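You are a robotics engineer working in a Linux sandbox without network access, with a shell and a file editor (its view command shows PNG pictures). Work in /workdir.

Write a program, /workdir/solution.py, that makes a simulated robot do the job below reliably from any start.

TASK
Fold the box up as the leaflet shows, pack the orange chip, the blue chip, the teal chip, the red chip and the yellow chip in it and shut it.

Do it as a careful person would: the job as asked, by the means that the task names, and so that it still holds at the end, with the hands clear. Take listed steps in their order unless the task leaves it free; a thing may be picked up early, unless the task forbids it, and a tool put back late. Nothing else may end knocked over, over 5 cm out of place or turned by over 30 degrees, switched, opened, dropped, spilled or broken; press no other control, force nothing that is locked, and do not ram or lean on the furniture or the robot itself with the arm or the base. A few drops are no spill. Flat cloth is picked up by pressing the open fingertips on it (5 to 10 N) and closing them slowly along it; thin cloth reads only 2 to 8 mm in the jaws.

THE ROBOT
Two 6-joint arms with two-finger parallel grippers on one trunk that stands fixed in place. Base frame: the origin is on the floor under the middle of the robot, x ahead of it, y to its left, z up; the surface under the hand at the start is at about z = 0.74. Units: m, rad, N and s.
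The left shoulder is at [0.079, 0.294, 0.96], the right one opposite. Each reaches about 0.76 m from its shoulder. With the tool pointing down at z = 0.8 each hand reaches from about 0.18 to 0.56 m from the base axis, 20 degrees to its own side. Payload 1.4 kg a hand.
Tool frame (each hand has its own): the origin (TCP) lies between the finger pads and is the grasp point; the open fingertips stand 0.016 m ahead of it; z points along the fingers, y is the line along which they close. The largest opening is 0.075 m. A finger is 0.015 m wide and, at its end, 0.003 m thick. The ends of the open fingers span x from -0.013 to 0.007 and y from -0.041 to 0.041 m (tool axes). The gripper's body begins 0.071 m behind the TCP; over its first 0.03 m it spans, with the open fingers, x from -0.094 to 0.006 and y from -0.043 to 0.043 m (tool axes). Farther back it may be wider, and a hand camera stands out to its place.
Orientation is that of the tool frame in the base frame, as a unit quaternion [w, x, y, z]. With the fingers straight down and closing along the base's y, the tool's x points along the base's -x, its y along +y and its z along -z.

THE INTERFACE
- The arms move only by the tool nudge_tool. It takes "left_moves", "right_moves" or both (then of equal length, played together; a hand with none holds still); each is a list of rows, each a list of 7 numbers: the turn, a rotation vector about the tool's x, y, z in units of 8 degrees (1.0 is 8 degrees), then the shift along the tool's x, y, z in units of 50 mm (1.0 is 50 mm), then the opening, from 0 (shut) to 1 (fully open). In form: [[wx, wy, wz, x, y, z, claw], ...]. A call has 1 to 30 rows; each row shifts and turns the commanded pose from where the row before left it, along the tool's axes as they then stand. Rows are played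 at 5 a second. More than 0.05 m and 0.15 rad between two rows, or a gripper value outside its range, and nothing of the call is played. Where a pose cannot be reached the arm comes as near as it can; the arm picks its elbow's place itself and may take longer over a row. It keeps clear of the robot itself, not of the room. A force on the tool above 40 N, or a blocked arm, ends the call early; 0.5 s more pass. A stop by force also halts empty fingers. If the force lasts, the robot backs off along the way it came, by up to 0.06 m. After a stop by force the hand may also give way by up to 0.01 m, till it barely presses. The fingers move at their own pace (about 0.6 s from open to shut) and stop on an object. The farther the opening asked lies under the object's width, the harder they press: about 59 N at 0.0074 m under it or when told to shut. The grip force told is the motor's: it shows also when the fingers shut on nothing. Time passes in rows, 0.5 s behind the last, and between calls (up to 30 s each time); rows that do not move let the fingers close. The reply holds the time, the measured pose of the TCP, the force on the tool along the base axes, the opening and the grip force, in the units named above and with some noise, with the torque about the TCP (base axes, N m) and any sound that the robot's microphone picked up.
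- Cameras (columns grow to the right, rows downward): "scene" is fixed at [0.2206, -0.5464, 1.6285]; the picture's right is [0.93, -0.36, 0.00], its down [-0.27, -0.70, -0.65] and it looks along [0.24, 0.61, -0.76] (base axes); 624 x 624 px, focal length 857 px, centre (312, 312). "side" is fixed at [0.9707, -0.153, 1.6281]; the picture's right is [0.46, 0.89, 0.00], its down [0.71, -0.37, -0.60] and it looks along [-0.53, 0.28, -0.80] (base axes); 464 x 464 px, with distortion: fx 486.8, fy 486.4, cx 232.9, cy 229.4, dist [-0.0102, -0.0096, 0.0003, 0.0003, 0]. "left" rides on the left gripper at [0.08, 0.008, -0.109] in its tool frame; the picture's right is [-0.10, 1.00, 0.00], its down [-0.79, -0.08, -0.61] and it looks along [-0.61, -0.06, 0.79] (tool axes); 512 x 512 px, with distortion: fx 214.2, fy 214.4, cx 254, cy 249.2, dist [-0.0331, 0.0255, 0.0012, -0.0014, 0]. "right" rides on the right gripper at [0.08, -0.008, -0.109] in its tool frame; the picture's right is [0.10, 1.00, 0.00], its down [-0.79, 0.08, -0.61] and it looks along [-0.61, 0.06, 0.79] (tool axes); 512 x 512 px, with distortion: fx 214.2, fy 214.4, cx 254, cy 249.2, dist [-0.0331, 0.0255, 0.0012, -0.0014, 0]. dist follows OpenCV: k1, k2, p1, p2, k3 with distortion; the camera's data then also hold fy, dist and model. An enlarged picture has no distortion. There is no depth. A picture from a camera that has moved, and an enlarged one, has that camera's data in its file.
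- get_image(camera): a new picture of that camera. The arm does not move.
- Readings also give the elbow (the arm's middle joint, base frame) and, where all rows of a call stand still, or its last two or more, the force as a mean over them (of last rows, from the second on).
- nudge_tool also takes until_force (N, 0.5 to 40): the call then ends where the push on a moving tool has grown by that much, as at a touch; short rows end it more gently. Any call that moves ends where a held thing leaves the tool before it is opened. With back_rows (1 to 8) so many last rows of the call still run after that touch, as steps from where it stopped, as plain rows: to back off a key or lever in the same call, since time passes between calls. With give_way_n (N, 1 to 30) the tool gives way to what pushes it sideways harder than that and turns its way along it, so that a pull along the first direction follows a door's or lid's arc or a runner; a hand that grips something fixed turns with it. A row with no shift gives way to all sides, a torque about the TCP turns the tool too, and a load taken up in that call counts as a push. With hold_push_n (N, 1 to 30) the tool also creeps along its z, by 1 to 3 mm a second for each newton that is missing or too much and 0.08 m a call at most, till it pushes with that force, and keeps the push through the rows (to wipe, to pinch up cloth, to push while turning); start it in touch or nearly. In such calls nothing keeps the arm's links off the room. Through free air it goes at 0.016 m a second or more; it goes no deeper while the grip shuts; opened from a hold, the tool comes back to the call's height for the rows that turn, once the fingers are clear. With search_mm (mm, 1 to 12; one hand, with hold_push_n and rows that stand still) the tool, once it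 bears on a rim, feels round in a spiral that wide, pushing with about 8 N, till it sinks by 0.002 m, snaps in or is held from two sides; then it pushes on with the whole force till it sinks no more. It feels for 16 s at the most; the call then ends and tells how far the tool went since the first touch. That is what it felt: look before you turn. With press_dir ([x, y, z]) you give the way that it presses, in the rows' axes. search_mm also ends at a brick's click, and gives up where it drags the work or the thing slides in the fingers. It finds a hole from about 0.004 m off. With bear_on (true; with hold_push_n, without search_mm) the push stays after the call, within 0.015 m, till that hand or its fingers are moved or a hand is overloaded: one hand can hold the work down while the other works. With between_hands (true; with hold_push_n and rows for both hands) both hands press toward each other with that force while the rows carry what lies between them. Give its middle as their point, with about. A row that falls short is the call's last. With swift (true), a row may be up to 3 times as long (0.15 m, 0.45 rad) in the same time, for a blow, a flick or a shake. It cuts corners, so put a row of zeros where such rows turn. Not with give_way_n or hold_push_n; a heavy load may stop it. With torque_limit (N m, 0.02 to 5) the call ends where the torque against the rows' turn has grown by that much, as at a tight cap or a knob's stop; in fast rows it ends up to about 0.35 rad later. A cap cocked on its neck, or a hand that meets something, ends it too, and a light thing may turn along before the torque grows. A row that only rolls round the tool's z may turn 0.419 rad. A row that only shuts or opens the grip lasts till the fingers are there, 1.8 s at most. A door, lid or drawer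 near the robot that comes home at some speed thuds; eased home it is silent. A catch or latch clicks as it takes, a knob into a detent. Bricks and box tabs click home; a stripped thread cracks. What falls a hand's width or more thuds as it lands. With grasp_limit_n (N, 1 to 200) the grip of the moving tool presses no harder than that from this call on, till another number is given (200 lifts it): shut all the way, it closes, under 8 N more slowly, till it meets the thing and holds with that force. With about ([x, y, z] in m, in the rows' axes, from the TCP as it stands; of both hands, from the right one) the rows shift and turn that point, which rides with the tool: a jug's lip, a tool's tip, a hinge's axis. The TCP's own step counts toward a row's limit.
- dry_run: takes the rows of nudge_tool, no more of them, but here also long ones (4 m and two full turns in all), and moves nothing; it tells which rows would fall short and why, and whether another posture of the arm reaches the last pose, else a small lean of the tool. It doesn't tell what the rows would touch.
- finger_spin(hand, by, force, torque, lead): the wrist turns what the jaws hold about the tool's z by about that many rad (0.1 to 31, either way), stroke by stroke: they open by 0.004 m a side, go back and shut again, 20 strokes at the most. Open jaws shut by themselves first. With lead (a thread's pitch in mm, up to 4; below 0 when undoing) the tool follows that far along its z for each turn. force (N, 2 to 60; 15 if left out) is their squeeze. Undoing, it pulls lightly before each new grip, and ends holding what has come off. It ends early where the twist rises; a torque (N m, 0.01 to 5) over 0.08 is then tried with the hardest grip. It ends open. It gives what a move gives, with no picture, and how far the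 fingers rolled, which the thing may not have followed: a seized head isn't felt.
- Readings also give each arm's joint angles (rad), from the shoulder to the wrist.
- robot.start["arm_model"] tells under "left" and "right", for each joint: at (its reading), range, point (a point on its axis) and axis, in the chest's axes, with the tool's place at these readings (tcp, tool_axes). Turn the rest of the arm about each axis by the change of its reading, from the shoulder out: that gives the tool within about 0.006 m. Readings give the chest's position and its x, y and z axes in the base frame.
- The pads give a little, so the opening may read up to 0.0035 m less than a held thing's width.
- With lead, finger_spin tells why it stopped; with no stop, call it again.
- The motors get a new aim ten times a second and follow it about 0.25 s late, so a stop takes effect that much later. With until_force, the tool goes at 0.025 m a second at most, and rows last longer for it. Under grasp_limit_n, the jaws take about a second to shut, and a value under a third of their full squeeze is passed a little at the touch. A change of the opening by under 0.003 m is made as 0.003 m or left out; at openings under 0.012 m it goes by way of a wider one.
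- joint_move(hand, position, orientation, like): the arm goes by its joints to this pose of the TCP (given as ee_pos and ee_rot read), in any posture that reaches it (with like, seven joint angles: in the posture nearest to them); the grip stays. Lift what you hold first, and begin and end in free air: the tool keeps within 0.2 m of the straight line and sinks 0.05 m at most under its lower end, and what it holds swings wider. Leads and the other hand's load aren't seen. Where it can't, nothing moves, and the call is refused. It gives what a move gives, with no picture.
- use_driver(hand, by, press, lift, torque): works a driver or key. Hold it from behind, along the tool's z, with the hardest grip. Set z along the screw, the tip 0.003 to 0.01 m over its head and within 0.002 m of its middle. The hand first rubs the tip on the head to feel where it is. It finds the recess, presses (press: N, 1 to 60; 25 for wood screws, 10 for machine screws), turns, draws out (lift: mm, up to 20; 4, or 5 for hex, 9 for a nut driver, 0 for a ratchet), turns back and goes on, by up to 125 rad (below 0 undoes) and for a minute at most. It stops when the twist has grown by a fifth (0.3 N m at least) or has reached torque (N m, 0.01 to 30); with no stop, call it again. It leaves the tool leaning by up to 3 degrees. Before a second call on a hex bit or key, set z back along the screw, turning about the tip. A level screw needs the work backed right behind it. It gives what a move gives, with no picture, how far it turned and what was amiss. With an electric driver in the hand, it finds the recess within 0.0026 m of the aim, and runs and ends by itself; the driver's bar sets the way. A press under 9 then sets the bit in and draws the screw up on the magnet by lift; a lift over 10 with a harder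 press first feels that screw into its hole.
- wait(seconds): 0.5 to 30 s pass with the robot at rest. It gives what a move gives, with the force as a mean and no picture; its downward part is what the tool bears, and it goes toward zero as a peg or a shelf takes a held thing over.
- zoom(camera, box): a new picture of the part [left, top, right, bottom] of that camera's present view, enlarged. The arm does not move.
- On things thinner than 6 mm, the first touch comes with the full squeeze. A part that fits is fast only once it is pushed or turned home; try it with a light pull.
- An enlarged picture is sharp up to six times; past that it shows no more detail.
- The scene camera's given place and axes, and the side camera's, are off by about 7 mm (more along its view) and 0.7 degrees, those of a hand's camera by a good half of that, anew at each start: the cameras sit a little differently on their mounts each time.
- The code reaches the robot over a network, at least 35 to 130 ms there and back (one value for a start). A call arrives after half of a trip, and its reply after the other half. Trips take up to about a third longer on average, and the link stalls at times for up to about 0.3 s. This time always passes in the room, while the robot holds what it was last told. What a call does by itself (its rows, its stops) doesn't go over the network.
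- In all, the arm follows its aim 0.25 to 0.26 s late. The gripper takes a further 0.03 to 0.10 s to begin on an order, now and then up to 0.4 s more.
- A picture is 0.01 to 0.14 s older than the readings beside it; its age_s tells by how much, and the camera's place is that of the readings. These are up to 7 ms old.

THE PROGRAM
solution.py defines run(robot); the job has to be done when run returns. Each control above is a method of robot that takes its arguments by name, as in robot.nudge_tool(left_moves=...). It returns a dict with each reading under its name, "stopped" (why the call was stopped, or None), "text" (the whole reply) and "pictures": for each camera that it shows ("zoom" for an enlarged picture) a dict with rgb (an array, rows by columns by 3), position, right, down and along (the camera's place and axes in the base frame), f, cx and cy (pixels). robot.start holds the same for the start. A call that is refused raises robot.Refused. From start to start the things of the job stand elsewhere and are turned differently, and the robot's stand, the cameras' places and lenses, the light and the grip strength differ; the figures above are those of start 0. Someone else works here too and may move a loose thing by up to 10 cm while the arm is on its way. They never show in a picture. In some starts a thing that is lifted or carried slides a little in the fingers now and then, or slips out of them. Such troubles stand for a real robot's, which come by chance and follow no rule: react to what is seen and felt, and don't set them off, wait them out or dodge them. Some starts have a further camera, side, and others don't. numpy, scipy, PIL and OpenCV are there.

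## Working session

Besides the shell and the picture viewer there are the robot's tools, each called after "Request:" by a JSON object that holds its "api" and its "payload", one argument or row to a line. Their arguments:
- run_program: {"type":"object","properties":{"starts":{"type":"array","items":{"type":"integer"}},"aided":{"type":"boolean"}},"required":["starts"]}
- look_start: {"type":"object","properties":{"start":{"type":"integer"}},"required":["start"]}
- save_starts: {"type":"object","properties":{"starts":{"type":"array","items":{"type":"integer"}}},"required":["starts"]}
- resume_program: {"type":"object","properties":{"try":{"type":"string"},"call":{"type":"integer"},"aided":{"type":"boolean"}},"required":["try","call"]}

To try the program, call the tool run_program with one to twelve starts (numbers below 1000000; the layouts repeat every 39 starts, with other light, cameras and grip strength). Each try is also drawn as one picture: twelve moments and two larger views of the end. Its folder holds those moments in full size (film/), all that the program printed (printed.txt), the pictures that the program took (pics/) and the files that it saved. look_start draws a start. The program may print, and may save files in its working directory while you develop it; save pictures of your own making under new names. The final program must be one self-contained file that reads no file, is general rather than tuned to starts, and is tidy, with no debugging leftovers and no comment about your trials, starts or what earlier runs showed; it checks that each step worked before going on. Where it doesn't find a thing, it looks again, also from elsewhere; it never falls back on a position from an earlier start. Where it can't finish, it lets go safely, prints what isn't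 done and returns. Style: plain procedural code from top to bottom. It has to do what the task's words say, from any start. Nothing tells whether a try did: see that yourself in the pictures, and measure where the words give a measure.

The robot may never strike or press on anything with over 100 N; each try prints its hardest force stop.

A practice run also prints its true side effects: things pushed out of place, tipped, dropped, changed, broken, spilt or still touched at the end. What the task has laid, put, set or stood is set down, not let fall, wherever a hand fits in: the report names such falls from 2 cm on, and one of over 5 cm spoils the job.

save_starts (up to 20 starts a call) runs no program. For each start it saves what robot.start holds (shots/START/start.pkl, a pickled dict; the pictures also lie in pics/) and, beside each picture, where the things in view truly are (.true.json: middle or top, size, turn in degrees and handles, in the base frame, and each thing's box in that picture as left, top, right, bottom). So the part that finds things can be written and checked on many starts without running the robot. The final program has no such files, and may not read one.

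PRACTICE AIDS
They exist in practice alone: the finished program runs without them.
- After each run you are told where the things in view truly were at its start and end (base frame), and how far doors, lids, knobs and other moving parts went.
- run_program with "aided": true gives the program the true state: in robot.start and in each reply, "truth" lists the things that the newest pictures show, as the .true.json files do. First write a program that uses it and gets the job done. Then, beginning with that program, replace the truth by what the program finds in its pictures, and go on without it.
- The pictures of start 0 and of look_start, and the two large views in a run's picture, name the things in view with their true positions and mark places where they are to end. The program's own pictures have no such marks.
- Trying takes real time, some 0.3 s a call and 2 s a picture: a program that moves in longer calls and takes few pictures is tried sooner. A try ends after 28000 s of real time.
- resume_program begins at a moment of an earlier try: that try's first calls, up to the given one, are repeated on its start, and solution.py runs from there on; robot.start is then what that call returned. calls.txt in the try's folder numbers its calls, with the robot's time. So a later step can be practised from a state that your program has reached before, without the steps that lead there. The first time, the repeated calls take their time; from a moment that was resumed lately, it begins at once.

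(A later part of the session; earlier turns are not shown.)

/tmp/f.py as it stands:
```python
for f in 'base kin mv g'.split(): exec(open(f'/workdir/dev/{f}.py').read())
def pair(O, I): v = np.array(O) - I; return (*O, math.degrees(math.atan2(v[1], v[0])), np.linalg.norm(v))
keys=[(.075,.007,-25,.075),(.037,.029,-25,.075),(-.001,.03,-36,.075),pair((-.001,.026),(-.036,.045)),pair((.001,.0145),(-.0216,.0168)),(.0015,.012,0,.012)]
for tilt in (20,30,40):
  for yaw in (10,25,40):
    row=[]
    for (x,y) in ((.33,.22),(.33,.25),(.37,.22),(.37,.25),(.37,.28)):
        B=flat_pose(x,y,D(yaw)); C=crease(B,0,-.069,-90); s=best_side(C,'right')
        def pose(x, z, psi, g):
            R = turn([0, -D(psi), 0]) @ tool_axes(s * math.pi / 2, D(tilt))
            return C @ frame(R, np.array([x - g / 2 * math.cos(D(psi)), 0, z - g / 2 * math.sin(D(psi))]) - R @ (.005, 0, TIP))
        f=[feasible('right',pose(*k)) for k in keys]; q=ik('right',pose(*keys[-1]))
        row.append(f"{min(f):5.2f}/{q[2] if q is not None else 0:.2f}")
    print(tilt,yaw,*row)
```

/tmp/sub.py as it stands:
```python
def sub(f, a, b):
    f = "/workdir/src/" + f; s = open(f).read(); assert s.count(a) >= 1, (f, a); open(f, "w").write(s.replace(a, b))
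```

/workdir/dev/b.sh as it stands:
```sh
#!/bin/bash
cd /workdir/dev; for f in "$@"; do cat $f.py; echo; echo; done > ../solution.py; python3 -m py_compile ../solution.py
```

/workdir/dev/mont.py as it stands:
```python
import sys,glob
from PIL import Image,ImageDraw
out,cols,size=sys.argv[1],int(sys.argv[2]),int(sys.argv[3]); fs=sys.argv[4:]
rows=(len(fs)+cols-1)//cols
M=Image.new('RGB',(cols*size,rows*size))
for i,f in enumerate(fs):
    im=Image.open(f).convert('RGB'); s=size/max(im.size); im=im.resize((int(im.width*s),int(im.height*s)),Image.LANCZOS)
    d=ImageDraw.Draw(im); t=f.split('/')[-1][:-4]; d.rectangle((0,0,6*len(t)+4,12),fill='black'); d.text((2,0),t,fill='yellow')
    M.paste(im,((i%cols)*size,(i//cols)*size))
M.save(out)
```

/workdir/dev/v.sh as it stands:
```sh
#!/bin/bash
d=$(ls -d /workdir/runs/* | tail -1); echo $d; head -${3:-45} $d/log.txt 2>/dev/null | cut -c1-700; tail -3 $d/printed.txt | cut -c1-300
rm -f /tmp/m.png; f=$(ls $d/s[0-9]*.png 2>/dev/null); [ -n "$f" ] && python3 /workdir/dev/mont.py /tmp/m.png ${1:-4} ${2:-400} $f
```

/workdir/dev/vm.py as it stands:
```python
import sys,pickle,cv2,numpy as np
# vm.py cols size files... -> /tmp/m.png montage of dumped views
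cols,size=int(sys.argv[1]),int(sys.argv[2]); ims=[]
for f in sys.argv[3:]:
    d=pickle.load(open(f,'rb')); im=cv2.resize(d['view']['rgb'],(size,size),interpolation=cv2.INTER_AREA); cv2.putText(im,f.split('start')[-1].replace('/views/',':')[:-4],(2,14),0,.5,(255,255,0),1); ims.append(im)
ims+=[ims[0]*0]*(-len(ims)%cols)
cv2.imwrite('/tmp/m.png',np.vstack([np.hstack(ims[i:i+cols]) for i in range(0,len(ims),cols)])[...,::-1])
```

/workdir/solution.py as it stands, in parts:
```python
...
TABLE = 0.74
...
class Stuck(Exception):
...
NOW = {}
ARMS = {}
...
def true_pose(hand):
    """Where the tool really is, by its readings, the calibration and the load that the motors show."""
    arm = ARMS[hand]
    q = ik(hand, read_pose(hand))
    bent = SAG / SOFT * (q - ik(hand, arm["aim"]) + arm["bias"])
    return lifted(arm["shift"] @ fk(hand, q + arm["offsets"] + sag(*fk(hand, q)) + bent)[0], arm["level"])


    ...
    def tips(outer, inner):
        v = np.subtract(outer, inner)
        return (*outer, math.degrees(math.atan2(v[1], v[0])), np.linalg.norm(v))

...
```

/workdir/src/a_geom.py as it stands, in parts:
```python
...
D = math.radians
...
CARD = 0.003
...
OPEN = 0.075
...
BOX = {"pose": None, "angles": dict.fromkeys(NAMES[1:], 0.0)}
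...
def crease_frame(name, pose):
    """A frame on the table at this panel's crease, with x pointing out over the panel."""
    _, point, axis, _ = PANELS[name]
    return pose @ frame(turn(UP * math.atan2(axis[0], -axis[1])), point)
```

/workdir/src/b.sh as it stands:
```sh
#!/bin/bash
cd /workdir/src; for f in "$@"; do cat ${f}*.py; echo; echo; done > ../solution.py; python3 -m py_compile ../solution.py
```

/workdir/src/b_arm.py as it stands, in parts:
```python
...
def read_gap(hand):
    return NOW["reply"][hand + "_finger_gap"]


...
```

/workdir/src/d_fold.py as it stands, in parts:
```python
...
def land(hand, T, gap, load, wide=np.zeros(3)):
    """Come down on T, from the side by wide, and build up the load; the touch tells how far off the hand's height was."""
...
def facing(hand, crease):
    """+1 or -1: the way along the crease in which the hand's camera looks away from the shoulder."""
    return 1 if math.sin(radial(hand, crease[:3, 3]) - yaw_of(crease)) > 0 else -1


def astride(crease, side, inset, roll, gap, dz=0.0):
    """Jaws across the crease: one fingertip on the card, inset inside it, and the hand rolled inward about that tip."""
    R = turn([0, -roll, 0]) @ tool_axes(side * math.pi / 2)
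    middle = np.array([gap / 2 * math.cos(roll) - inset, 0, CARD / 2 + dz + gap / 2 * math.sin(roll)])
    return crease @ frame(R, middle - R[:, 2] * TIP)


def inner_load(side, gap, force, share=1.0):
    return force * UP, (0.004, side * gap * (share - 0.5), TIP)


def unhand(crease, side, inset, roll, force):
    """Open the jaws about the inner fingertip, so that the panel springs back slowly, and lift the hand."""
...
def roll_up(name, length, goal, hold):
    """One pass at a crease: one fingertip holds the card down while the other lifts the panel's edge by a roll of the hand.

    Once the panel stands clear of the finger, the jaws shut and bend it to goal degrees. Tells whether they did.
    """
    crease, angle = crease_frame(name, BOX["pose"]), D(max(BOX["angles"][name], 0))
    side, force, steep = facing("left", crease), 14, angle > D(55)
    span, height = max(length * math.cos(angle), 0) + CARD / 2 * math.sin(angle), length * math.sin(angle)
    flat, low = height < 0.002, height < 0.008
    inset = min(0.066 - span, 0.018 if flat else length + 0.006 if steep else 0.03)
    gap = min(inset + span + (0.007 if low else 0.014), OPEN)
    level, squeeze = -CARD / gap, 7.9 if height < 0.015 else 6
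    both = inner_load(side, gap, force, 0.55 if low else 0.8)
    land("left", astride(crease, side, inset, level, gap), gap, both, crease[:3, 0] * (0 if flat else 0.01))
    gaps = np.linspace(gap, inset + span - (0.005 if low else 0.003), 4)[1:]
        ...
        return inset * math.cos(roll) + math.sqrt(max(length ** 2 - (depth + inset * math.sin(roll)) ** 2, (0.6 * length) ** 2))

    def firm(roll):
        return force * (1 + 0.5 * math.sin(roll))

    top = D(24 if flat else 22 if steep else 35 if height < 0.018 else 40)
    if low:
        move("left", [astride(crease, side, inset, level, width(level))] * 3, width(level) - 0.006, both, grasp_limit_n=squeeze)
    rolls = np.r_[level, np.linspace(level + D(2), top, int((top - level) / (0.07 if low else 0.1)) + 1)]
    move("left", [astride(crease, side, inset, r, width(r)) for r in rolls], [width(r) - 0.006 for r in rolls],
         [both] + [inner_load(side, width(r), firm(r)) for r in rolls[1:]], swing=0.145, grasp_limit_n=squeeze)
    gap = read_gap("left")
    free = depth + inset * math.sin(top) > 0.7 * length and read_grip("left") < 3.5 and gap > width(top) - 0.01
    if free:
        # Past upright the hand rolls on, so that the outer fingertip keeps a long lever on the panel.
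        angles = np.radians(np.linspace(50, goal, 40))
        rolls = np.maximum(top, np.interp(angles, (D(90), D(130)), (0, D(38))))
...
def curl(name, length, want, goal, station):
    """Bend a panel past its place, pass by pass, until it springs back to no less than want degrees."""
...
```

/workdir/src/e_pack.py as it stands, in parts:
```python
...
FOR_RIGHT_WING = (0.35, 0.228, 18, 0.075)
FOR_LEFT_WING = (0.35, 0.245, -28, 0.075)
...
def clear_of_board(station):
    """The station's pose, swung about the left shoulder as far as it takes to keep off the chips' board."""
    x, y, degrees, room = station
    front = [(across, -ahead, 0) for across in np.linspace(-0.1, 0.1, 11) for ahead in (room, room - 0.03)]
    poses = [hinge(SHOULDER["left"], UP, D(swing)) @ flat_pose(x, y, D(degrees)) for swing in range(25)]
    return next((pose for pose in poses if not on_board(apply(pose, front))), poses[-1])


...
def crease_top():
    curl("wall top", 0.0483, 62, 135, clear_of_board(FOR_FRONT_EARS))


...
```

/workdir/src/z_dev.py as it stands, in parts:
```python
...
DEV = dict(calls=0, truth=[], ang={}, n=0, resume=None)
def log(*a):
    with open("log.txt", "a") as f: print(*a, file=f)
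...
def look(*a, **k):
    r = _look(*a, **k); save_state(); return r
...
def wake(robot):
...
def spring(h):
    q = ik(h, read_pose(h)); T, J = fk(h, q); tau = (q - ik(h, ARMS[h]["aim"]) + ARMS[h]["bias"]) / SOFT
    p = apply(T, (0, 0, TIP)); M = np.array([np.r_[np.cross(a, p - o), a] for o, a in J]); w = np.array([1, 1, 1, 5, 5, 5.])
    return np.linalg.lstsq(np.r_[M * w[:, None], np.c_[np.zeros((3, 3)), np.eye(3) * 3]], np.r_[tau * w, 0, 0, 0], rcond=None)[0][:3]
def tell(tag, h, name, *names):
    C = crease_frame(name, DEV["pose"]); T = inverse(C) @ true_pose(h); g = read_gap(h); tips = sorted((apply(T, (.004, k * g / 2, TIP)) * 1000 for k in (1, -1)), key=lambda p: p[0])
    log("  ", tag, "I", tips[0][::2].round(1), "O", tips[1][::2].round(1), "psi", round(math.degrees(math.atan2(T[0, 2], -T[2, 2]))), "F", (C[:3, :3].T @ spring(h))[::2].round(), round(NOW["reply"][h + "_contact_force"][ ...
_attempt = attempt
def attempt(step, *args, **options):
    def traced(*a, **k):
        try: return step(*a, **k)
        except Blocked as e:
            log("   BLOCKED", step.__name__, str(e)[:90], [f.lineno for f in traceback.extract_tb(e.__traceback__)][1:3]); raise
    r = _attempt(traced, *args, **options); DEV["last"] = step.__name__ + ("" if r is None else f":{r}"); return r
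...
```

```bash
cd /workdir/runs; cat > ../dev/l.sh <<'EOF'
#!/bin/bash
# compact log of a run dir
python3 - "$@" <<'P'
import sys,re
for d in sys.argv[1:]:
    print("#####",d); out=[]
    for l in open(d+"/log.txt"):
        l=l.rstrip()
        m=re.match(r"(\d+) (\w*)(:\w+)? \[(.*?)\] at \[(.*?)\] (-?\d+)( moved \[.*?\])?( tilt \S+)?(.*)",l)
        if m:
            n=re.sub(r"[' ]","",re.sub(r"(\w)\w+ ",r"\1",m[4]))
            out.append(f"{m[2][:5]}{'+' if m[3]==':True' else ''}({n}{' mv'+re.sub(r'[. ]+',' ',m[7][7:]) if m[7] else ''}{m[8] or ''})")
        elif l.startswith("=="): out.append("\n"+l)
        elif l.startswith("   sync"): pass
        elif re.match(r"\s+(File|~|\^|try:|raise|Traceback)",l): pass
        else: out.append("{"+re.sub(r"\s+"," ",l.strip())[:int(__import__('os').environ.get('W',110))]+"}")
    print(" ".join(out)[:int(__import__('os').environ.get('N',5000))]); print(open(d+"/printed.txt").read()[-300:])
P
EOF
chmod +x ../dev/l.sh; ../dev/l.sh $(ls -d 088_*)
```

```text
##### 088_start0

== find the blank @call 0 t=None level 0.0 0.0 {cal llllllllllrrrrrrrrrrrrrrllllll [3, 1, 3, 2, 4, 3, 2, 2, 2, 1, 2, 2, 1, 2, 1, 3, 2, 2, 2, 2, 3, 3, 2, 3, 1,} {left [ 0.8 -0.5 -0.2 -3.8 2.8 -1.9] [-15. -4.] [ 0.2 -0. -0. 1.8 -0.8 -6. ]} {right [ 0.4 -0.1 -0.2 -1.3 0.4 4.3] [-4. 4.] [ 0.4 0.1 -0.1 1.4 -1.5 -2. ]} 
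== find the chips @call 97 t=97.7 level 0.0 0.0 
== fold the sides @call 101 t=104.4 level 0.0 0.0 slide( mv[ 44 -119 ]) roll_(rs6) {> 130 stopped in row 11 (left hand): the force on the tool passed its limit} {BLOCKED roll_up stopped in row 11 (left hand): the force on the tool passed its limit at 40 N (the reading [68} roll_(rs25) roll_+(rs72) roll_+(rs84) carry( mv[-6 -4 ]) carry( mv[-0 -7 ]) roll_(ls12) roll_(ls30 mv[4 1 ]) roll_+(ls75) roll_+(ls84) 
== fold the ears @call 229 t=365.9 level 0.6 0.0 sweep(rbe47) sweep(rbe86) sweep(lbe52) sweep(lbe83) {move(hand, next((U for U in tipped if margin(hand, U) > 0.1), tipped[0]))} {part = between(hand, last, aim_for(hand, pose, load), step, swing)} {<run_path>.Blocked: the left hand cannot reach [0.49 0.32 0.84]} {}
the left hand cannot reach [0.49 0.32 0.84]. Not done: fold the ears, crease the wall top, fold the front wall, crease the wings and the flap, raise the back wall, put the box ready, pack the orange chip, pack the blue chip, pack the teal chip, pack the red chip, pack the yellow chip, shut the lid.

##### 088_start23

== find the blank @call 0 t=None level 0.0 0.0 {cal llllllllllrrrrrrrrrrrrrrllllll [3, 3, 2, 3, 1, 2, 2, 1, 1, 1, 2, 2, 2, 1, 2, 2, 2, 2, 2, 1, 2, 3, 4, 1, 3,} {left [-0.2 -0.6 -0.2 -0. -0.9 0.8] [1. 1.] [-0. 0.2 0.2 -2.1 -1.6 -6.1]} {right [ 0. -0.6 0.1 0.7 -0.7 -0.2] [ 4. -1.] [ 0.1 -0.1 -0.1 1.5 -1.5 -5.5]} 
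== find the chips @call 96 t=93.6 level 0.0 0.0 
== fold the sides @call 100 t=100.3 level 0.0 0.0 slide( mv[ -57 -131 ]) slide( mv[ -1 -13 ]) roll_(ls2) {> 135 stopped in row 3 (left hand): the force on the tool passed its limit a} {BLOCKED roll_up stopped in row 3 (left hand): the force on the tool passed its limit at 40 N (the readings [67} roll_(ls3 mv[3 1 ]) roll_(ls20) roll_(ls36) roll_+(ls77 mv[-4 1 ]) {> 185 stopped in row 12 (left hand): the held thing left the tool; the commanded pose is now the measured one} roll_+(ls84) carry() roll_(rs5) roll_(rs20) roll_(rs34) roll_+(rs75 mv[4 1 ]) {> 255 stopped in row 12 (left hand): the held thing left the tool; the commanded pose is now the measured one} roll_+(rs83) 
== fold the ears @call 263 t=394.7 level -1.9 0.0 sweep(rbe46) sweep(rbe84) sweep(lbe56) sweep(lbe83) carry( mv[-1 5 ]) sweep(rfe42) sweep(rfe83) sweep(lfe52 mv[3 1 ]) sweep(lfe85) squar(rs84) squar(ls84) 
== crease the wall top @call 389 t=644.8 level -1.2 0.0 roll_(wt4) roll_(wt5 mv[7 4 ]) roll_(wt8 mv[10 9 ]) roll_(wt10 mv[9 5 ]) carry( mv[ 1 -3 ]) roll_(wt14 mv[9 4 ]) roll_(wt16 mv[13 14 ]) roll_(wt20 mv[5 5 ]) carry() roll_(wt27 mv[0 4 ]) roll_+(wt72 mv[-0 -4 ]) 
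== fold the front wall @call 508 t=844.9 level -1.3 0.0 carry( mv[ 8 -1 ]) (fw0) wrap_(fw45,wt73,iw1 mv[ 4 -8 ]) (fw45) wrap_(fw22,wt88,iw2) (fw22) wrap_(fw47,wt88,iw4 mv[ 6 -4 ]) {Traceback (most recent call last):} {fold_front(clear_of_board(FOR_FRONT_WALL))} {<run_path>.Stuck: the front wall does not stay wrapped} {}
Stopped: the front wall does not stay wrapped. Not done: fold the front wall, crease the wings and the flap, raise the back wall, put the box ready, pack the orange chip, pack the blue chip, pack the teal chip, pack the red chip, pack the yellow chip, shut the lid.

##### 088_start29

== find the blank @call 0 t=None level 0.0 0.0 {cal llllllllllrrrrrrrrrrrrrrllllll [1, 2, 2, 3, 1, 3, 4, 2, 2, 1, 2, 2, 2, 1, 1, 1, 2, 1, 3, 3, 3, 2, 2, 2, 2,} {left [-0.6 -1.1 0.5 -2.5 -1.2 1.3] [-7. -0.] [ 0.3 0.1 0. 1.1 1.5 -2.3]} {right [-0.3 0.1 -0.7 0.1 -2.4 5.6] [-1. 5.] [-0.2 0.3 0.1 -2. -1.3 5.8]} 
== find the chips @call 97 t=94.0 level 0.0 0.0 
== fold the sides @call 101 t=100.5 level 0.0 0.0 {> 106 stopped in row 12 (left hand): the force on the tool passed its limit} {BLOCKED slide stopped in row 12 (left hand): the force on the tool passed its limit at 40 N (the reading [572,} slide( mv[ 20 -32 ]) slide( mv[ 21 -21 ]) roll_(ls12) roll_(ls28 mv[ 5 -0 ]) roll_+(ls72) {> 163 stopped in row 12 (left hand): the held thing left the tool; the commanded pose is now the measured one} roll_+(ls82 mv[-3 0 ]) carry( mv[1 3 ]) roll_(rs1) roll_(rs12) roll_(rs28 mv[-4 1 ]) roll_+(rs72) {> 235 stopped in row 12 (left hand): the held thing left the tool; the commanded pose is now the measured one} roll_+(rs82) 
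== fold the ears @call 243 t=384.5 level -0.5 0.0 sweep(rbe43) sweep(rbe83) sweep(lbe49) sweep(lbe81) carry( mv[-6 0 ]) sweep(rfe43) sweep(rfe83) sweep(lfe50 mv[3 3 ]) sweep(lfe83) squar(rs83) squar(ls83) 
== crease the wall top @call 368 t=631.6 level 0.0 0.0 roll_(wt0 mv[ 4 -0 ]) roll_(wt5) roll_(wt6 mv[10 11 ]) roll_(wt11 mv[10 4 ]) roll_(wt13 mv[10 8 ]) carry() roll_(wt17 mv[11 10 ]) roll_(wt20 mv[11 6 ]) roll_(wt20 mv[8 8 ]) carry() roll_(wt25 mv[9 6 ]) roll_+(wt54 mv[10 8 ]) roll_+(wt68) 
== fold the front wall @call 513 t=882.0 level -0.6 0.0 carry( mv[ 3 -2 ]) (fw0) {> 561 stopped in row 3 (right hand): the held thing left the tool; the commanded pose is now the measured one} {> 564 stopped in row 3 (right hand): the held thing left the tool; the commanded pose is now the measured one} {> 567 stopped in row 3 (right hand): the held thing left the tool; the commanded pose is now the measured one} wrap_(fw90,wt70,iw107 mv[-1 -5 ]) {> 594 heard: click, click} seat_(fw89,wt81,iw98) 
== crease the wings and the flap @call 599 t=1002.4 level -0.6 -1.8 roll_(rw0) roll_(rw1 mv[ 3 -0 ]) roll_(rw1 mv[4 1 ]) roll_(rw2 mv[4 1 ]) roll_(rw15 mv[4 1 ]) roll_+(rw34 mv[-7 -5 ]) roll_+(rw71) roll_+(rw78) roll_+(rw84) roll_+(rw89) carry( mv[-3 -1 ]) roll_(lw14 mv[-3 -0 ]) {> 745 stopped in row 3 (left hand): the force on the tool passed its limit a} {BLOCKED roll_up stopped in row 3 (left hand): the force on the tool passed its limit at 40 N (the readings [67} roll_(lw14) roll_(lw35) roll_+(lw70 mv[-3 -0 ]) roll_+(lw82) roll_+(lw89 mv[-2 -2 ]) carry() roll_(f2 mv[0 3 ]) roll_(f14) roll_+(f35 mv[ 1 -18 ]) roll_+(f61) 
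== raise the back wall @call 861 t=1536.2 level -0.3 -1.8 tip_b(bw34,l1) 
== put the box ready @call 873 t=1569.6 level -0.3 -1.8 carry() () 
== pack the orange chip @call 888 t=1594.1 level -0.3 -1.8 put_c() {orange [-43. 35. 10.]} 
== pack the blue chip @call 910 t=1618.5 level -0.3 -1.8 put_c() {blue [47. 34. 10.]} 
== pack the teal chip @call 931 t=1643.7 level -0.3 -1.8 put_c() {teal [ 1. 35. 10.]} 
== pack the red chip @call 960 t=1677.4 level -0.3 -1.8 put_c() {red [-32. -23. 10.]} 
== pack the yellow chip @call 981 t=1701.8 level -0.3 -1.8 put_c() {yellow [ 34. -24. 10.]} 
== shut the lid @call 1002 t=1723.9 level -0.3 -1.8 lower(bw59?,l52 mv[ 4 -3 ]) {> 1037 stopped in row 5 (left hand): the force on the tool passed its limit a} {BLOCKED lower_lid stopped in row 5 (left hand): the force on the tool passed its limit at 44 N (the readings [} {> 1039 stopped in row 1 (left hand): the held thing left the tool; the commanded pose is now the measured one} lower(bw23?,l56?) {> 1066 stopped in row 3 (left hand): the force on the tool passed its limit a} {BLOCKED lower_lid stopped in row 3 (left hand): the force on the tool passed its limit at 48 N (the readings [} lower(bw21?,l59? mv[ 9 -9 ]) {Traceback (most recent call last):} {<run_path>.Stuck: the lid does not stay shut} {}
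Stopped: the lid does not stay shut. Not done: shut the lid.

##### 088_start38

== find the blank @call 0 t=None level 0.0 0.0 {cal llllllllllrrrrrrrrrrrrrrllllll [2, 1, 2, 2, 2, 1, 2, 1, 1, 1, 2, 1, 3, 2, 2, 2, 1, 2, 2, 2, 2, 3, 2, 2, 2,} {left [ 0.2 -0.4 -0.3 0.2 0.5 1.2] [2. 2.] [ 0.1 -0.1 0.1 -6.2 4.3 -0.9]} {right [ 0.6 -0.7 0.1 -0.7 1.1 3.6] [-1. 1.] [-0.1 0.4 0.2 1.4 -2.7 4.5]} 
== find the chips @call 96 t=103.4 level 0.0 0.0 
== fold the sides @call 100 t=109.7 level 0.0 0.0 slide( mv[-152 -147 ]) roll_(ls5 mv[-4 0 ]) roll_(ls17 mv[5 1 ]) roll_(ls33) roll_+(ls76 mv[-4 0 ]) {> 163 stopped in row 12 (left hand): the held thing left the tool; the commanded pose is now the measured one} roll_+(ls81) carry( mv[ 8 -6 ]) roll_(rs0 mv[4 1 ]) roll_(rs5 mv[ 4 -1 ]) roll_(rs17 mv[-4 2 ]) roll_(rs32) roll_+(rs75) {> 245 stopped in row 12 (left hand): the held thing left the tool; the commanded pose is now the measured one} roll_+(rs82) 
== fold the ears @call 253 t=414.5 level 0.3 0.0 sweep(rbe47) sweep(rbe85) sweep(lbe57) sweep(lbe83) carry() sweep(rfe43) sweep(rfe82) sweep(lfe50) sweep(lfe85) squar(rs82) squar(ls82) 
== crease the wall top @call 375 t=665.5 level -0.9 0.0 roll_(wt2) roll_(wt2 mv[ 2 -2 ]) roll_(wt2) roll_(wt2) roll_(wt4) roll_(wt5 mv[8 5 ]) roll_(wt6 mv[8 5 ]) roll_(wt7 mv[10 1 ]) carry() roll_(wt8 mv[8 6 ]) roll_(wt8 mv[11 4 ]) {> 506 stopped in row 11 (left hand): the held thing left the tool; the commanded pose is now the measured one} roll_(wt9 mv[11 6 ]) carry( mv[ 1 -5 ]) roll_(wt11 mv[6 3 ]) roll_(wt17) roll_(wt22) {Traceback (most recent call last):} {curl("wall top", 0.0483, 62, 135, clear_of_board(FOR_FRONT_EARS))} {<run_path>.Stuck: the wall top does not stay folded} {}
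Stopped: the wall top does not stay folded. Not done: crease the wall top, fold the front wall, crease the wings and the flap, raise the back wall, put the box ready, pack the orange chip, pack the blue chip, pack the teal chip, pack the red chip, pack the yellow chip, shut the lid.
```

```bash
cd /workdir/runs; for d in 088_start29 088_start38 079_start12 079_start4; do echo $d; sed -n '/crease the wall top/,/fold the front wall/p' $d/log.txt | cut -c1-90 | head -12; done
```

```text
088_start29
== crease the wall top @call 368 t=631.6 level 0.0 0.0
380 roll_up:False ['wall top 0'] at [0.398 0.281] 20 moved [ 4. -0.]  
392 roll_up:False ['wall top 5'] at [0.4   0.281] 20  
404 roll_up:False ['wall top 6'] at [0.406 0.295] 18 moved [10. 11.]  
415 roll_up:False ['wall top 11'] at [0.414 0.302] 17 moved [10.  4.]  
426 roll_up:False ['wall top 13'] at [0.421 0.313] 14 moved [10.  8.]  
436 carry [] at [0.402 0.278] 21  
446 roll_up:False ['wall top 17'] at [0.409 0.291] 19 moved [11. 10.]  
457 roll_up:False ['wall top 20'] at [0.418 0.3  ] 18 moved [11.  6.]  
467 roll_up:False ['wall top 20'] at [0.423 0.31 ] 15 moved [8. 8.]  
477 carry [] at [0.401 0.279] 21  
487 roll_up:False ['wall top 25'] at [0.407 0.288] 20 moved [9. 6.]  
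088_start38
== crease the wall top @call 375 t=665.5 level -0.9 0.0
387 roll_up:False ['wall top 2'] at [0.399 0.28 ] 22  
399 roll_up:False ['wall top 2'] at [0.402 0.279] 23 moved [ 2. -2.]  
410 roll_up:False ['wall top 2'] at [0.404 0.278] 23  
421 roll_up:False ['wall top 2'] at [0.406 0.277] 24  
432 roll_up:False ['wall top 4'] at [0.407 0.275] 24  
444 roll_up:False ['wall top 5'] at [0.412 0.283] 24 moved [8. 5.]  
455 roll_up:False ['wall top 6'] at [0.417 0.291] 23 moved [8. 5.]  
466 roll_up:False ['wall top 7'] at [0.426 0.296] 24 moved [10.  1.]  
476 carry [] at [0.401 0.282] 22  
487 roll_up:False ['wall top 8'] at [0.406 0.291] 22 moved [8. 6.]  
499 roll_up:False ['wall top 8'] at [0.415 0.299] 22 moved [11.  4.]  
079_start12
== crease the wall top @call 338 t=617.2
349 roll_up:False ['wall top 5'] at [0.386 0.282] 20  
360 roll_up:False ['wall top 13'] at [0.386 0.285] 21  
371 roll_up:False ['wall top 22'] at [0.387 0.284] 21  
381 roll_up:False ['wall top 32'] at [0.387 0.286] 21  
393 roll_up:True ['wall top 70'] at [0.388 0.286] 21  
== fold the front wall @call 393 t=715.0
079_start4
== crease the wall top @call 349 t=607.3
360 roll_up:False ['wall top 5'] at [0.397 0.276] 21  
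371 roll_up:False ['wall top 13'] at [0.398 0.28 ] 22 moved [2. 3.]  
381 roll_up:False ['wall top 22'] at [0.397 0.285] 22 moved [1. 5.]  
391 roll_up:False ['wall top 28'] at [0.396 0.289] 22 moved [1. 4.]  
404 roll_up:True ['wall top 68'] at [0.395 0.292] 22 moved [0. 3.]  
== fold the front wall @call 404 t=701.3
```

```bash
cd /workdir/runs; ls 088_start29/views | tr '\n' ' '; python3 ../dev/vm.py 4 400 088_start29/views/0{367,368,379,390,402,414,425,446,457,468}.pkl 2>&1 | tail -1
```

```text
0006.pkl 0009.pkl 0012.pkl 0015.pkl 0018.pkl 0021.pkl 0024.pkl 0027.pkl 0030.pkl 0033.pkl 0037.pkl 0040.pkl 0043.pkl 0046.pkl 0049.pkl 0052.pkl 0055.pkl 0058.pkl 0061.pkl 0064.pkl 0067.pkl 0070.pkl 0073.pkl 0076.pkl 0080.pkl 0083.pkl 0086.pkl 0089.pkl 0092.pkl 0095.pkl 0100.pkl 0113.pkl 0122.pkl 0134.pkl 0144.pkl 0156.pkl 0171.pkl 0182.pkl 0193.pkl 0204.pkl 0215.pkl 0228.pkl 0243.pkl 0255.pkl 0267.pkl 0280.pkl 0292.pkl 0302.pkl 0314.pkl 0326.pkl 0338.pkl 0350.pkl 0360.pkl 0368.pkl 0380.pkl 0392.pkl 0404.pkl 0415.pkl 0426.pkl 0436.pkl 0446.pkl 0457.pkl 0467.pkl 0477.pkl 0487.pkl 0500.pkl 0513.pkl 0523.pkl 0528.pkl 0588.pkl 0599.pkl 0610.pkl 0622.pkl 0634.pkl 0646.pkl 0657.pkl 0669.pkl 0682.pkl 0694.pkl 0706.pkl 0718.pkl 0728.pkl 0740.pkl 0752.pkl 0764.pkl 0776.pkl 0789.pkl 0802.pkl 0812.pkl 0824.pkl 0835.pkl 0847.pkl 0861.pkl 0873.pkl 0883.pkl 0888.pkl 0891.pkl 0910.pkl 0913.pkl 0931.pkl 0942.pkl 0960.pkl 0963.pkl 0981.pkl 0984.pkl 1002.pkl 1028.pkl 1053.pkl 1081.pkl FileNotFoundError: [Errno 2] No such file or directory: '088_start29/views/0367.pkl'
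```

```bash
cd /workdir/src; python3 - <<'EOF'
exec(open('/tmp/sub.py').read())
sub("z_dev.py", '''log("  ", tag, "I", tips[0][::2].round(1), "O", tips[1][::2].round(1), "psi", round(math.degrees(math.atan2(T[0, 2], -T[2, 2]))), "F", (C[:3, :3].T @ spring(h))[::2].round(),''', '''log("  ", tag, "I", tips[0].round(1), "O", tips[1][::2].round(1), "psi", round(math.degrees(math.atan2(T[0, 2], -T[2, 2]))), "F", (C[:3, :3].T @ spring(h)).round(), "box", (DEV["pose"][:2, 3] * 1000).round(),''')
EOF
cat > x1.py <<'EOF'
_move = move
def move(hand, *a, **k):
    try: return _move(hand, *a, **k)
    finally:
        f = sys._getframe(1)
        if DEV.get("watch") and f.f_code.co_name in ("roll_up", "land", "unhand") and (f.f_code.co_name == "unhand" or true_pose(hand)[2, 3] < TABLE + .06):
            NOW["robot"].zoom(camera="left", box=[200, 150, 300, 250]); tell(f"{f.f_code.co_name[:2]}{f.f_lineno} lv{ARMS[hand]['level']*1000:.1f}", hand, DEV["watch"], "inner wall", "front wall")
def run(robot):
    wake(robot); DEV["step"] = DEV["resume"]
    for k in range(4):
        DEV["watch"] = "wall top"
        attempt(roll_up, "wall top", 0.0483, 135, 3)
        DEV["watch"] = None
        look("wall top")
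EOF
./b.sh a_ b_ c_cam d_ e_ y_truth z_ x1;  grep -n "def roll_up" ../solution.py
```

```text
656:def roll_up(name, length, goal, hold):
```

Request:
{"api": "resume_program", "payload": {
  "try": "088_start29",
  "call": 368,
  "aided": true
}}

```text
start 29: the program ran to its end; ended at 701 s after 67 calls; force stops 1, the hardest at 40 N; side effects: none; picture: runs/089_start29/film.png
truly, at the start (base frame, m): box middle [0.383, 0.213, 0.741], turned 169.0 degrees; orange chip middle [0.279, -0.145, 0.757], turned -83.0 degrees; box inside top [0.383, 0.211, 0.743], turned 169.0 degrees; blue chip middle [0.329, -0.231, 0.757], turned -88.0 degrees; teal chip middle [0.367, -0.139, 0.757], turned -86.0 degrees; red chip middle [0.417, -0.225, 0.757], turned -82.0 degrees; yellow chip middle [0.455, -0.132, 0.757], turned -89.0 degrees; chip board middle [0.37, -0.183, 0.744], turned -86.0 degrees; box back wall middle [0.365, 0.123, 0.741], turned to -0.0 degrees (shut 90.0, open 0.0); box right back ear middle [0.249, 0.147, 0.741], turned to 0.0 degrees (shut 90.0, open 0.0); box right lid wing middle [0.241, 0.056, 0.741], turned to 0.0 degrees (shut 90.0, open 0.0); box lid middle [0.348, 0.038, 0.741], turned to 0.0 degrees (shut 90.0, open 0.0); box right side middle [0.266, 0.236, 0.741], turned to 0.0 degrees (shut 90.0, open 0.0); box lid flap middle [0.332, -0.043, 0.741], turned to 0.0 degrees (shut 90.0, open 0.0); box left back ear middle [0.482, 0.1, 0.741], turned to 0.0 degrees (shut 90.0, open 0.0); box left lid wing middle [0.454, 0.014, 0.741], turned to 0.0 degrees (shut 90.0, open 0.0)
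truly, at the end (base frame, m): box middle [0.408, 0.288, 0.742], turned 20.0 degrees; orange chip middle [0.279, -0.145, 0.757], turned -83.0 degrees; box inside top [0.407, 0.289, 0.743], turned 20.0 degrees; blue chip middle [0.329, -0.231, 0.757], turned -88.0 degrees; teal chip middle [0.367, -0.139, 0.757], turned -86.0 degrees; red chip middle [0.417, -0.225, 0.757], turned -82.0 degrees; yellow chip middle [0.455, -0.132, 0.757], turned -89.0 degrees; box left front ear middle [0.364, 0.198, 0.768], turned to 82.7 degrees (shut 90.0, open 0.0); box left side middle [0.314, 0.253, 0.764], turned to 82.3 degrees (shut 90.0, open 0.0); box right front ear middle [0.498, 0.247, 0.767], turned to 83.3 degrees (shut 90.0, open 0.0); box left back ear middle [0.313, 0.327, 0.767], turned to 80.5 degrees (shut 90.0, open 0.0); box front wall middle [0.439, 0.201, 0.741], turned to -0.0 degrees (shut 90.0, open 0.0); box wall top middle [0.448, 0.177, 0.742], turned to 3.0 degrees (shut 90.0, open 0.0); chip board middle [0.37, -0.183, 0.744], turned -86.0 degrees; box inner wall middle [0.457, 0.153, 0.743], turned to -1.1 degrees (shut 90.0, open 0.0); box right side middle [0.501, 0.322, 0.764], turned to 82.7 degrees (shut 90.0, open 0.0)
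truly, parts that move: box back wall turns from 90 (shut) to 0 (open) degrees: -0 at the start, -0.1 to 0.6 on the way, 0.1 at the end; box right back ear turns from 90 (shut) to 0 (open) degrees: 0 at the start, -9.7 to 139.8 on the way, 82.5 at the end; box right lid wing turns from 90 (shut) to 0 (open) degrees: 0 at the start, 0 to 0.6 on the way, 0.5 at the end; box lid turns from 90 (shut) to 0 (open) degrees: 0 at the start, -0.2 to 0.2 on the way, -0.2 at the end; box right side turns from 90 (shut) to 0 (open) degrees: 0 at the start, 0 to 139.1 on the way, 82.7 at the end; box lid flap turns from 90 (shut) to 0 (open) degrees: 0 at the start, 0 to 0.6 on the way, 0.5 at the end; box left back ear turns from 90 (shut) to 0 (open) degrees: 0 at the start, -8.9 to 137.1 on the way, 80.5 at the end; box left lid wing turns from 90 (shut) to 0 (open) degrees: 0 at the start, 0 to 1.4 on the way, 1.1 at the end
```

```bash
cd /workdir; dev/v.sh 4 400 90
```

```text
/workdir/runs/089_start29
resume dt 0.10000000000002274
   la554 lv0.0 I [-19.1  -7.9   1.5] O [55.6 -1.2] psi -2 F [ 0. -1. 15.] box [394. 280.] 22 G 0 g74.7 0.7 -0.0 -0.0 
   la559 lv-0.9 I [-19.1  -8.    0.4] O [55.5 -2.3] psi -2 F [ 0. -1. 14.] box [394. 280.] 22 G 0 g74.7 0.7 -0.0 -0.0 
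   ro671 lv-0.9 I [-14.   -6.3   0.1] O [49.6 -2.3] psi -2 F [ 1. -1. 14.] box [394. 279.] 21 G 15 g63.6 0.8 0.1 -0.1 
   ro684 lv-0.9 I [-12.6  -6.    0. ] O [49.4 -2.1] psi -2 F [ 2. -1. 14.] box [394. 279.] 20 G 7 g62.1 1.0 0.1 -0.1 
   ro686 lv-0.9 I [-11.6  -9.2   0.9] O [38.8 23.3] psi 24 F [ 1. -1. 15.] box [394. 279.] 24 G 0 g55.2 0.4 -0.3 -0.0 
   un650 lv-0.9 I [-11.5  -0.5  78.5] O [63.2 79.7] psi 1 F [ 1.  1. -6.] box [398. 281.] -1 G 0 g74.7 0.4 -0.3 0.0 
386 roll_up:False ['wall top 0'] at [0.398 0.281] 19 moved [ 4. -0.]  
   la554 lv-0.9 I [-18.7  -5.1   0.5] O [55.6 -2.2] psi -2 F [-0.  0. 14.] box [398. 281.] 22 G 0 g74.4 0.4 -0.3 -0.0 
   ro671 lv-0.9 I [-12.9  -6.9   0.2] O [49.7 -1.9] psi -2 F [ 0.  0. 15.] box [399. 281.] 22 G 12 g62.7 1.2 0.2 -0.1 
   ro684 lv-0.9 I [-13.4  -6.9   0.1] O [49.3 -2. ] psi -2 F [ 0. -0. 15.] box [399. 281.] 21 G 11 g62.7 1.1 0.2 -0.1 
   ro686 lv-0.9 I [-10.1  -5.6   0.8] O [40.2 23.6] psi 24 F [ 0.  0. 15.] box [399. 281.] 24 G 0 g55.2 2.4 -1.3 -0.1 
   un650 lv-0.9 I [-9.9 -3.2 76.9] O [64.4 78.2] psi 1 F [ 1.  0. -7.] box [400. 281.] -2 G 0 g74.4 2.4 -1.3 0.0 
402 roll_up:False ['wall top 2'] at [0.4   0.281] 20  
   la552 lv-0.9 I [-8.1 -5.  13.5] O [66.2 10.6] psi -2 F [-0. -0.  1.] box [400. 281.] 1 G 0 g74.4 2.4 -1.3 0.0 
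   la554 lv-0.9 I [-17.1  -1.9   0.5] O [57.3 -2.1] psi -2 F [ 1. -0. 10.] box [400. 281.] 16 G 0 g74.4 2.4 -1.3 -0.1 
   ro671 lv-0.9 I [-13.   -0.6   0.3] O [50.2 -1.9] psi -2 F [ 1.  0. 10.] box [400. 280.] 14 G 10 g63.3 2.6 -1.1 -0.0 
   ro684 lv-0.9 I [-12.7  -0.1   0.5] O [50.5 -1.6] psi -2 F [ 1. -0.  9.] box [400. 280.] 14 G 11 g63.3 2.6 -1.1 -0.0 
   ro686 lv-0.9 I [-13.2  -6.    3.8] O [29.1 32.7] psi 34 F [ 1. -2. 16.] box [400. 281.] 24 G 0 g51.3 2.2 -1.1 0.0 
   un650 lv-0.9 I [-10.2  -3.3  85.3] O [64.7 86.7] psi 1 F [ 0.  1. -4.] box [405. 284.] -1 G 0 g75.0 2.2 -1.1 0.1 
419 roll_up:False ['wall top 2'] at [0.405 0.284] 21 moved [6. 1.]  
   la554 lv-0.9 I [-18.7  -5.6   0.5] O [56.  -2.3] psi -2 F [ 0.  0. 15.] box [405. 284.] 21 G 0 g74.7 2.2 -1.1 -0.0 
   ro671 lv-0.9 I [-13.7  -4.    0.2] O [49.8 -2. ] psi -2 F [ 0.  0. 15.] box [405. 283.] 22 G 16 g63.6 3.2 -1.2 -0.1 
   ro684 lv-0.9 I [-9.2 -2.6  0.9] O [49.9 -0.8] psi -2 F [ 2.  0. 14.] box [405. 283.] 20 G 15 g59.1 3.4 -0.9 -0.1 
   ro686 lv-0.9 I [-7.6 -4.6  1.2] O [41.3 24. ] psi 25 F [ 2. -0. 14.] box [405. 283.] 21 G 0 g54.0 2.4 -1.1 -0.1 
   un650 lv-0.9 I [-8.8 -3.  78.7] O [66.1 80. ] psi 1 F [ 1.  1. -4.] box [408. 288.] -3 G 0 g75.0 3.0 -1.1 -0.0 
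435 roll_up:False ['wall top 3'] at [0.408 0.288] 20 moved [4. 3.]  
```

```bash
cd /workdir/src; cat > x1.py <<'EOF'
def scoop(name, length, force=14, squeeze=7.9, share=.55, rate=.07, push=0, tops=(5, 10, 24), inset=.018, first=7.9, over=.006, dip=0):
    log("scoop", {k: v for k, v in locals().items() if k not in ("name", "length")})
    crease, angle = crease_frame(name, BOX["pose"]), D(max(BOX["angles"][name], 0))
    side = facing("left", crease); span, height = length * math.cos(angle), length * math.sin(angle)
    inset = min(0.066 - span, inset); gap = min(inset + span + .007, OPEN); level = -(CARD + dip) / gap
    def t(tag): NOW["robot"].zoom(camera="left", box=[200, 150, 300, 250]); tell(tag, "left", name, "inner wall")
    def ld(g, f, s=1.): l = inner_load(side, g, f, s); return l[0] + push * crease[:3, 0], l[1]
    both = inner_load(side, gap, force, share)
    land("left", astride(crease, side, inset, level, gap), gap, both)
    gaps = np.linspace(gap, inset + span - .005, 4)[1:]
    move("left", [astride(crease, side, inset - max(inset + span - g, 0), level, g) for g in gaps], gaps, both, grasp_limit_n=200)
    inset = np.clip(read_gap("left") - span, inset - 0.006, inset); depth = height - (span + inset) * math.sin(level)
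    width = lambda roll: inset * math.cos(roll) + math.sqrt(max(length ** 2 - (depth + inset * math.sin(roll)) ** 2, (0.6 * length) ** 2))
    firm = lambda roll: force * (1 + 0.5 * math.sin(roll))
    move("left", [astride(crease, side, inset, level, width(level))] * 3, width(level) - over, both, grasp_limit_n=first); t("set")
    last = level
    for top in map(D, tops):
        rolls = np.linspace(last, top, int((top - last) / rate) + 2)[1:]; last = top
        move("left", [astride(crease, side, inset, r, width(r)) for r in rolls], [width(r) - over for r in rolls], [ld(width(r), firm(r)) for r in rolls], swing=0.145, grasp_limit_n=squeeze); t(round(math.degrees(top)))
        if DEV["ang"][name] > 14: break
    unhand(crease, side, inset, last, firm(last)); look(name)
def run(robot):
    wake(robot); DEV["step"] = DEV["resume"]
    for o in (dict(), dict(squeeze=12, force=18), dict(push=5), dict(rate=.03), dict(squeeze=5, first=5)):
        attempt(scoop, "wall top", .0483, tops=(3, 7, 11), **o)
EOF
./b.sh a_ b_ c_cam d_ e_ y_truth z_ x1
```

```text
(no output)
```

Request:
{"api": "resume_program", "payload": {
  "try": "088_start29",
  "call": 368,
  "aided": true
}}

```text
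start 29: the program ran to its end; ended at 716 s after 88 calls; force stops 0; side effects: none; picture: runs/090_start29/film.png
truly, at the start (base frame, m): box middle [0.383, 0.213, 0.741], turned 169.0 degrees; orange chip middle [0.279, -0.145, 0.757], turned -83.0 degrees; box inside top [0.383, 0.211, 0.743], turned 169.0 degrees; blue chip middle [0.329, -0.231, 0.757], turned -88.0 degrees; teal chip middle [0.367, -0.139, 0.757], turned -86.0 degrees; red chip middle [0.417, -0.225, 0.757], turned -82.0 degrees; yellow chip middle [0.455, -0.132, 0.757], turned -89.0 degrees; chip board middle [0.37, -0.183, 0.744], turned -86.0 degrees; box back wall middle [0.365, 0.123, 0.741], turned to -0.0 degrees (shut 90.0, open 0.0); box right back ear middle [0.249, 0.147, 0.741], turned to 0.0 degrees (shut 90.0, open 0.0); box right lid wing middle [0.241, 0.056, 0.741], turned to 0.0 degrees (shut 90.0, open 0.0); box lid middle [0.348, 0.038, 0.741], turned to 0.0 degrees (shut 90.0, open 0.0); box right side middle [0.266, 0.236, 0.741], turned to 0.0 degrees (shut 90.0, open 0.0); box lid flap middle [0.332, -0.043, 0.741], turned to 0.0 degrees (shut 90.0, open 0.0); box left back ear middle [0.482, 0.1, 0.741], turned to 0.0 degrees (shut 90.0, open 0.0); box left lid wing middle [0.454, 0.014, 0.741], turned to 0.0 degrees (shut 90.0, open 0.0)
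truly, at the end (base frame, m): box middle [0.396, 0.278, 0.742], turned 20.0 degrees; orange chip middle [0.279, -0.145, 0.757], turned -83.0 degrees; box inside top [0.395, 0.28, 0.743], turned 20.0 degrees; blue chip middle [0.329, -0.231, 0.757], turned -88.0 degrees; teal chip middle [0.367, -0.139, 0.757], turned -86.0 degrees; red chip middle [0.417, -0.225, 0.757], turned -82.0 degrees; yellow chip middle [0.455, -0.132, 0.757], turned -89.0 degrees; box left front ear middle [0.352, 0.189, 0.768], turned to 82.6 degrees (shut 90.0, open 0.0); box left side middle [0.302, 0.244, 0.764], turned to 82.3 degrees (shut 90.0, open 0.0); box right front ear middle [0.487, 0.238, 0.768], turned to 82.4 degrees (shut 90.0, open 0.0); box left back ear middle [0.302, 0.318, 0.767], turned to 80.5 degrees (shut 90.0, open 0.0); box front wall middle [0.427, 0.192, 0.742], turned to -0.0 degrees (shut 90.0, open 0.0); box wall top middle [0.436, 0.168, 0.742], turned to 0.8 degrees (shut 90.0, open 0.0); chip board middle [0.37, -0.183, 0.744], turned -86.0 degrees; box right side middle [0.489, 0.313, 0.764], turned to 82.3 degrees (shut 90.0, open 0.0); box inner wall middle [0.445, 0.144, 0.742], turned to -0.3 degrees (shut 90.0, open 0.0)
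truly, parts that move: box back wall turns from 90 (shut) to 0 (open) degrees: -0 at the start, -0 to 0.1 on the way, 0.1 at the end; box right back ear turns from 90 (shut) to 0 (open) degrees: 0 at the start, 0 to 82.9 on the way, 82.5 at the end; box right lid wing turns from 90 (shut) to 0 (open) degrees: 0 at the start, 0 to 0 on the way, 0 at the end; box lid turns from 90 (shut) to 0 (open) degrees: 0 at the start, 0 to 0 on the way, 0 at the end; box right side turns from 90 (shut) to 0 (open) degrees: 0 at the start, 0 to 82.5 on the way, 82.3 at the end; box lid flap turns from 90 (shut) to 0 (open) degrees: 0 at the start, 0 to 0 on the way, 0 at the end; box left back ear turns from 90 (shut) to 0 (open) degrees: 0 at the start, 0 to 80.9 on the way, 80.5 at the end; box left lid wing turns from 90 (shut) to 0 (open) degrees: 0 at the start, 0 to 0 on the way, 0 at the end
```

```bash
cd /workdir; dev/v.sh 4 400 90 | cut -c1-200
```

```text
/workdir/runs/090_start29
resume dt 0.10000000000002274
scoop {'force': 14, 'squeeze': 7.9, 'share': 0.55, 'rate': 0.07, 'push': 0, 'tops': (3, 7, 11), 'inset': 0.018, 'first': 7.9, 'over': 0.006, 'dip': 0}
   set I [-12.1  -3.6   0.8] O [49.4 -1.5] psi -2 F [ 1. -1. 14.] box [394. 279.] 22 G 7 g61.5 1.0 0.3 
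   3 I [-11.7  -4.6   0.6] O [49.4  4. ] psi 3 F [-0. -1. 14.] box [394. 280.] 21 G 6 g61.2 4.6 3.9 
   7 I [-11.8  -4.6   0.8] O [48.9  8.4] psi 7 F [ 0. -1. 15.] box [394. 280.] 23 G 4 g61.2 7.5 6.5 
   11 I [-11.9  -5.3   0.3] O [47.5 12.3] psi 11 F [-0. -1. 15.] box [394. 280.] 24 G 4 g60.6 10.4 9.1 
386  ['wall top 1'] at [0.395 0.279] 19  
scoop {'force': 18, 'squeeze': 12, 'share': 0.55, 'rate': 0.07, 'push': 0, 'tops': (3, 7, 11), 'inset': 0.018, 'first': 7.9, 'over': 0.006, 'dip': 0}
   set I [-16.4  -5.4   0.8] O [49. -2.] psi -2 F [ 1. -1. 19.] box [395. 278.] 29 G 7 g65.4 0.9 -0.4 
   3 I [-17.1  -5.7   1.1] O [48.  4.] psi 3 F [-0. -1. 19.] box [395. 278.] 30 G 10 g65.1 4.4 3.8 
   7 I [-17.6  -6.6  -0.1] O [46.8  7.6] psi 7 F [-1. -1. 20.] box [395. 278.] 29 G 8 g64.8 7.6 6.8 
   11 I [-16.5  -6.   -0.6] O [46.5 11.8] psi 11 F [-0. -1. 19.] box [395. 278.] 29 G 9 g64.2 10.5 9.7 
404 scoop ['wall top 1'] at [0.395 0.277] 19  
scoop {'force': 14, 'squeeze': 7.9, 'share': 0.55, 'rate': 0.07, 'push': 5, 'tops': (3, 7, 11), 'inset': 0.018, 'first': 7.9, 'over': 0.006, 'dip': 0}
   set I [-14.2  -5.1  -0.1] O [49.4 -2.2] psi -2 F [ 1. -0. 13.] box [396. 276.] 21 G 7 g63.6 0.9 -0.0 
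   3 I [-15.5  -7.1  -0.7] O [47.8  2.5] psi 3 F [ 5. -1. 11.] box [396. 276.] 21 G 6 g63.3 4.3 3.7 
   7 I [-15.3  -7.5  -0.8] O [47.2  7.3] psi 7 F [ 5. -0. 12.] box [396. 276.] 23 G 3 g63.0 7.4 6.5 
   11 I [-13.9  -7.5  -1. ] O [47.6 11.3] psi 11 F [ 5. -0. 12.] box [396. 277.] 24 G 3 g62.7 10.1 9.1 
422 scoop ['wall top 1'] at [0.396 0.277] 20  
scoop {'force': 14, 'squeeze': 7.9, 'share': 0.55, 'rate': 0.03, 'push': 0, 'tops': (3, 7, 11), 'inset': 0.018, 'first': 7.9, 'over': 0.006, 'dip': 0}
   set I [-13.2  -3.1   0.1] O [49.7 -2. ] psi -2 F [ 1. -0. 14.] box [396. 276.] 22 G 6 g63.0 1.0 0.2 
   3 I [-14.4  -4.   -0.3] O [48.5  3. ] psi 3 F [-0. -1. 13.] box [396. 276.] 23 G 6 g63.0 4.5 3.8 
   7 I [-14.   -3.6  -0.4] O [48.3  7.3] psi 7 F [ 0. -1. 13.] box [396. 276.] 22 G 4 g62.7 7.3 6.4 
   11 I [-13.6  -3.5   0.2] O [47.3 12.2] psi 11 F [ 0. -0. 14.] box [396. 276.] 24 G 4 g62.1 10.3 9.2 
439 scoop ['wall top 1'] at [0.396 0.276] 20  
scoop {'force': 14, 'squeeze': 5, 'share': 0.55, 'rate': 0.07, 'push': 0, 'tops': (3, 7, 11), 'inset': 0.018, 'first': 5, 'over': 0.006, 'dip': 0}
   set I [-9.9 -3.1  0.4] O [50.1 -1.3] psi -2 F [ 1.  0. 13.] box [396. 277.] 20 G 16 g60.0 1.3 0.6 
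   3 I [-8.9 -3.7  0.3] O [49.2  3.9] psi 4 F [-0.  0. 13.] box [396. 277.] 21 G 15 g58.2 4.6 4.2 
   7 I [-8.8 -3.8  0.2] O [48.9  7.9] psi 8 F [ 0. -0. 13.] box [396. 277.] 21 G 14 g58.2 7.3 6.8 
   11 I [-6.4 -3.6  0.1] O [47.9 11.6] psi 12 F [ 1. -0. 12.] box [396. 277.] 22 G 8 g55.5 9.9 9.1 
456 scoop ['wall top 1'] at [0.396 0.278] 20  
```

```bash
cd /workdir/src; python3 - <<'EOF'
exec(open('/tmp/sub.py').read())
sub("d_fold.py", 'facing("left", crease), 14, angle > D(55)', 'facing("left", crease), DEV.get("N", 14), angle > D(55)')
sub("d_fold.py", 'swing=0.145, grasp_limit_n=squeeze)', 'swing=0.145, grasp_limit_n=DEV.get("G", squeeze) if height < .025 else squeeze)')
sub("d_fold.py", '(0.07 if low else 0.1)', '(DEV.get("rate", 0.07) if height < .025 else 0.1)')
EOF
cat > x1.py <<'EOF'
_move = move
def move(hand, *a, **k):
    try: return _move(hand, *a, **k)
    finally:
        f = sys._getframe(1)
        if DEV.get("watch") and f.f_code.co_name == "roll_up" and ("swing" in k or k.get("grasp_limit_n") == 12):
            NOW["robot"].zoom(camera="left", box=[200, 150, 300, 250]); tell(f"", hand, DEV["watch"], *(["inner wall"] * (DEV["watch"] == "wall top")))
_roll_up = roll_up
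def roll_up(name, *a):
    DEV["watch"] = name; return _roll_up(name, *a)
def run(robot):
    wake(robot); DEV["step"] = DEV["resume"]
    DEV.update(N=16, G=12, rate=.05)
    crease_top()
    curl("right wing", 0.037, 60, 146, clear_of_board(FOR_RIGHT_WING))
    curl("left wing", 0.037, 60, 146, clear_of_board(FOR_LEFT_WING))
EOF
./b.sh a_ b_ c_cam d_ e_ y_truth z_ x1
```

```text
(no output)
```

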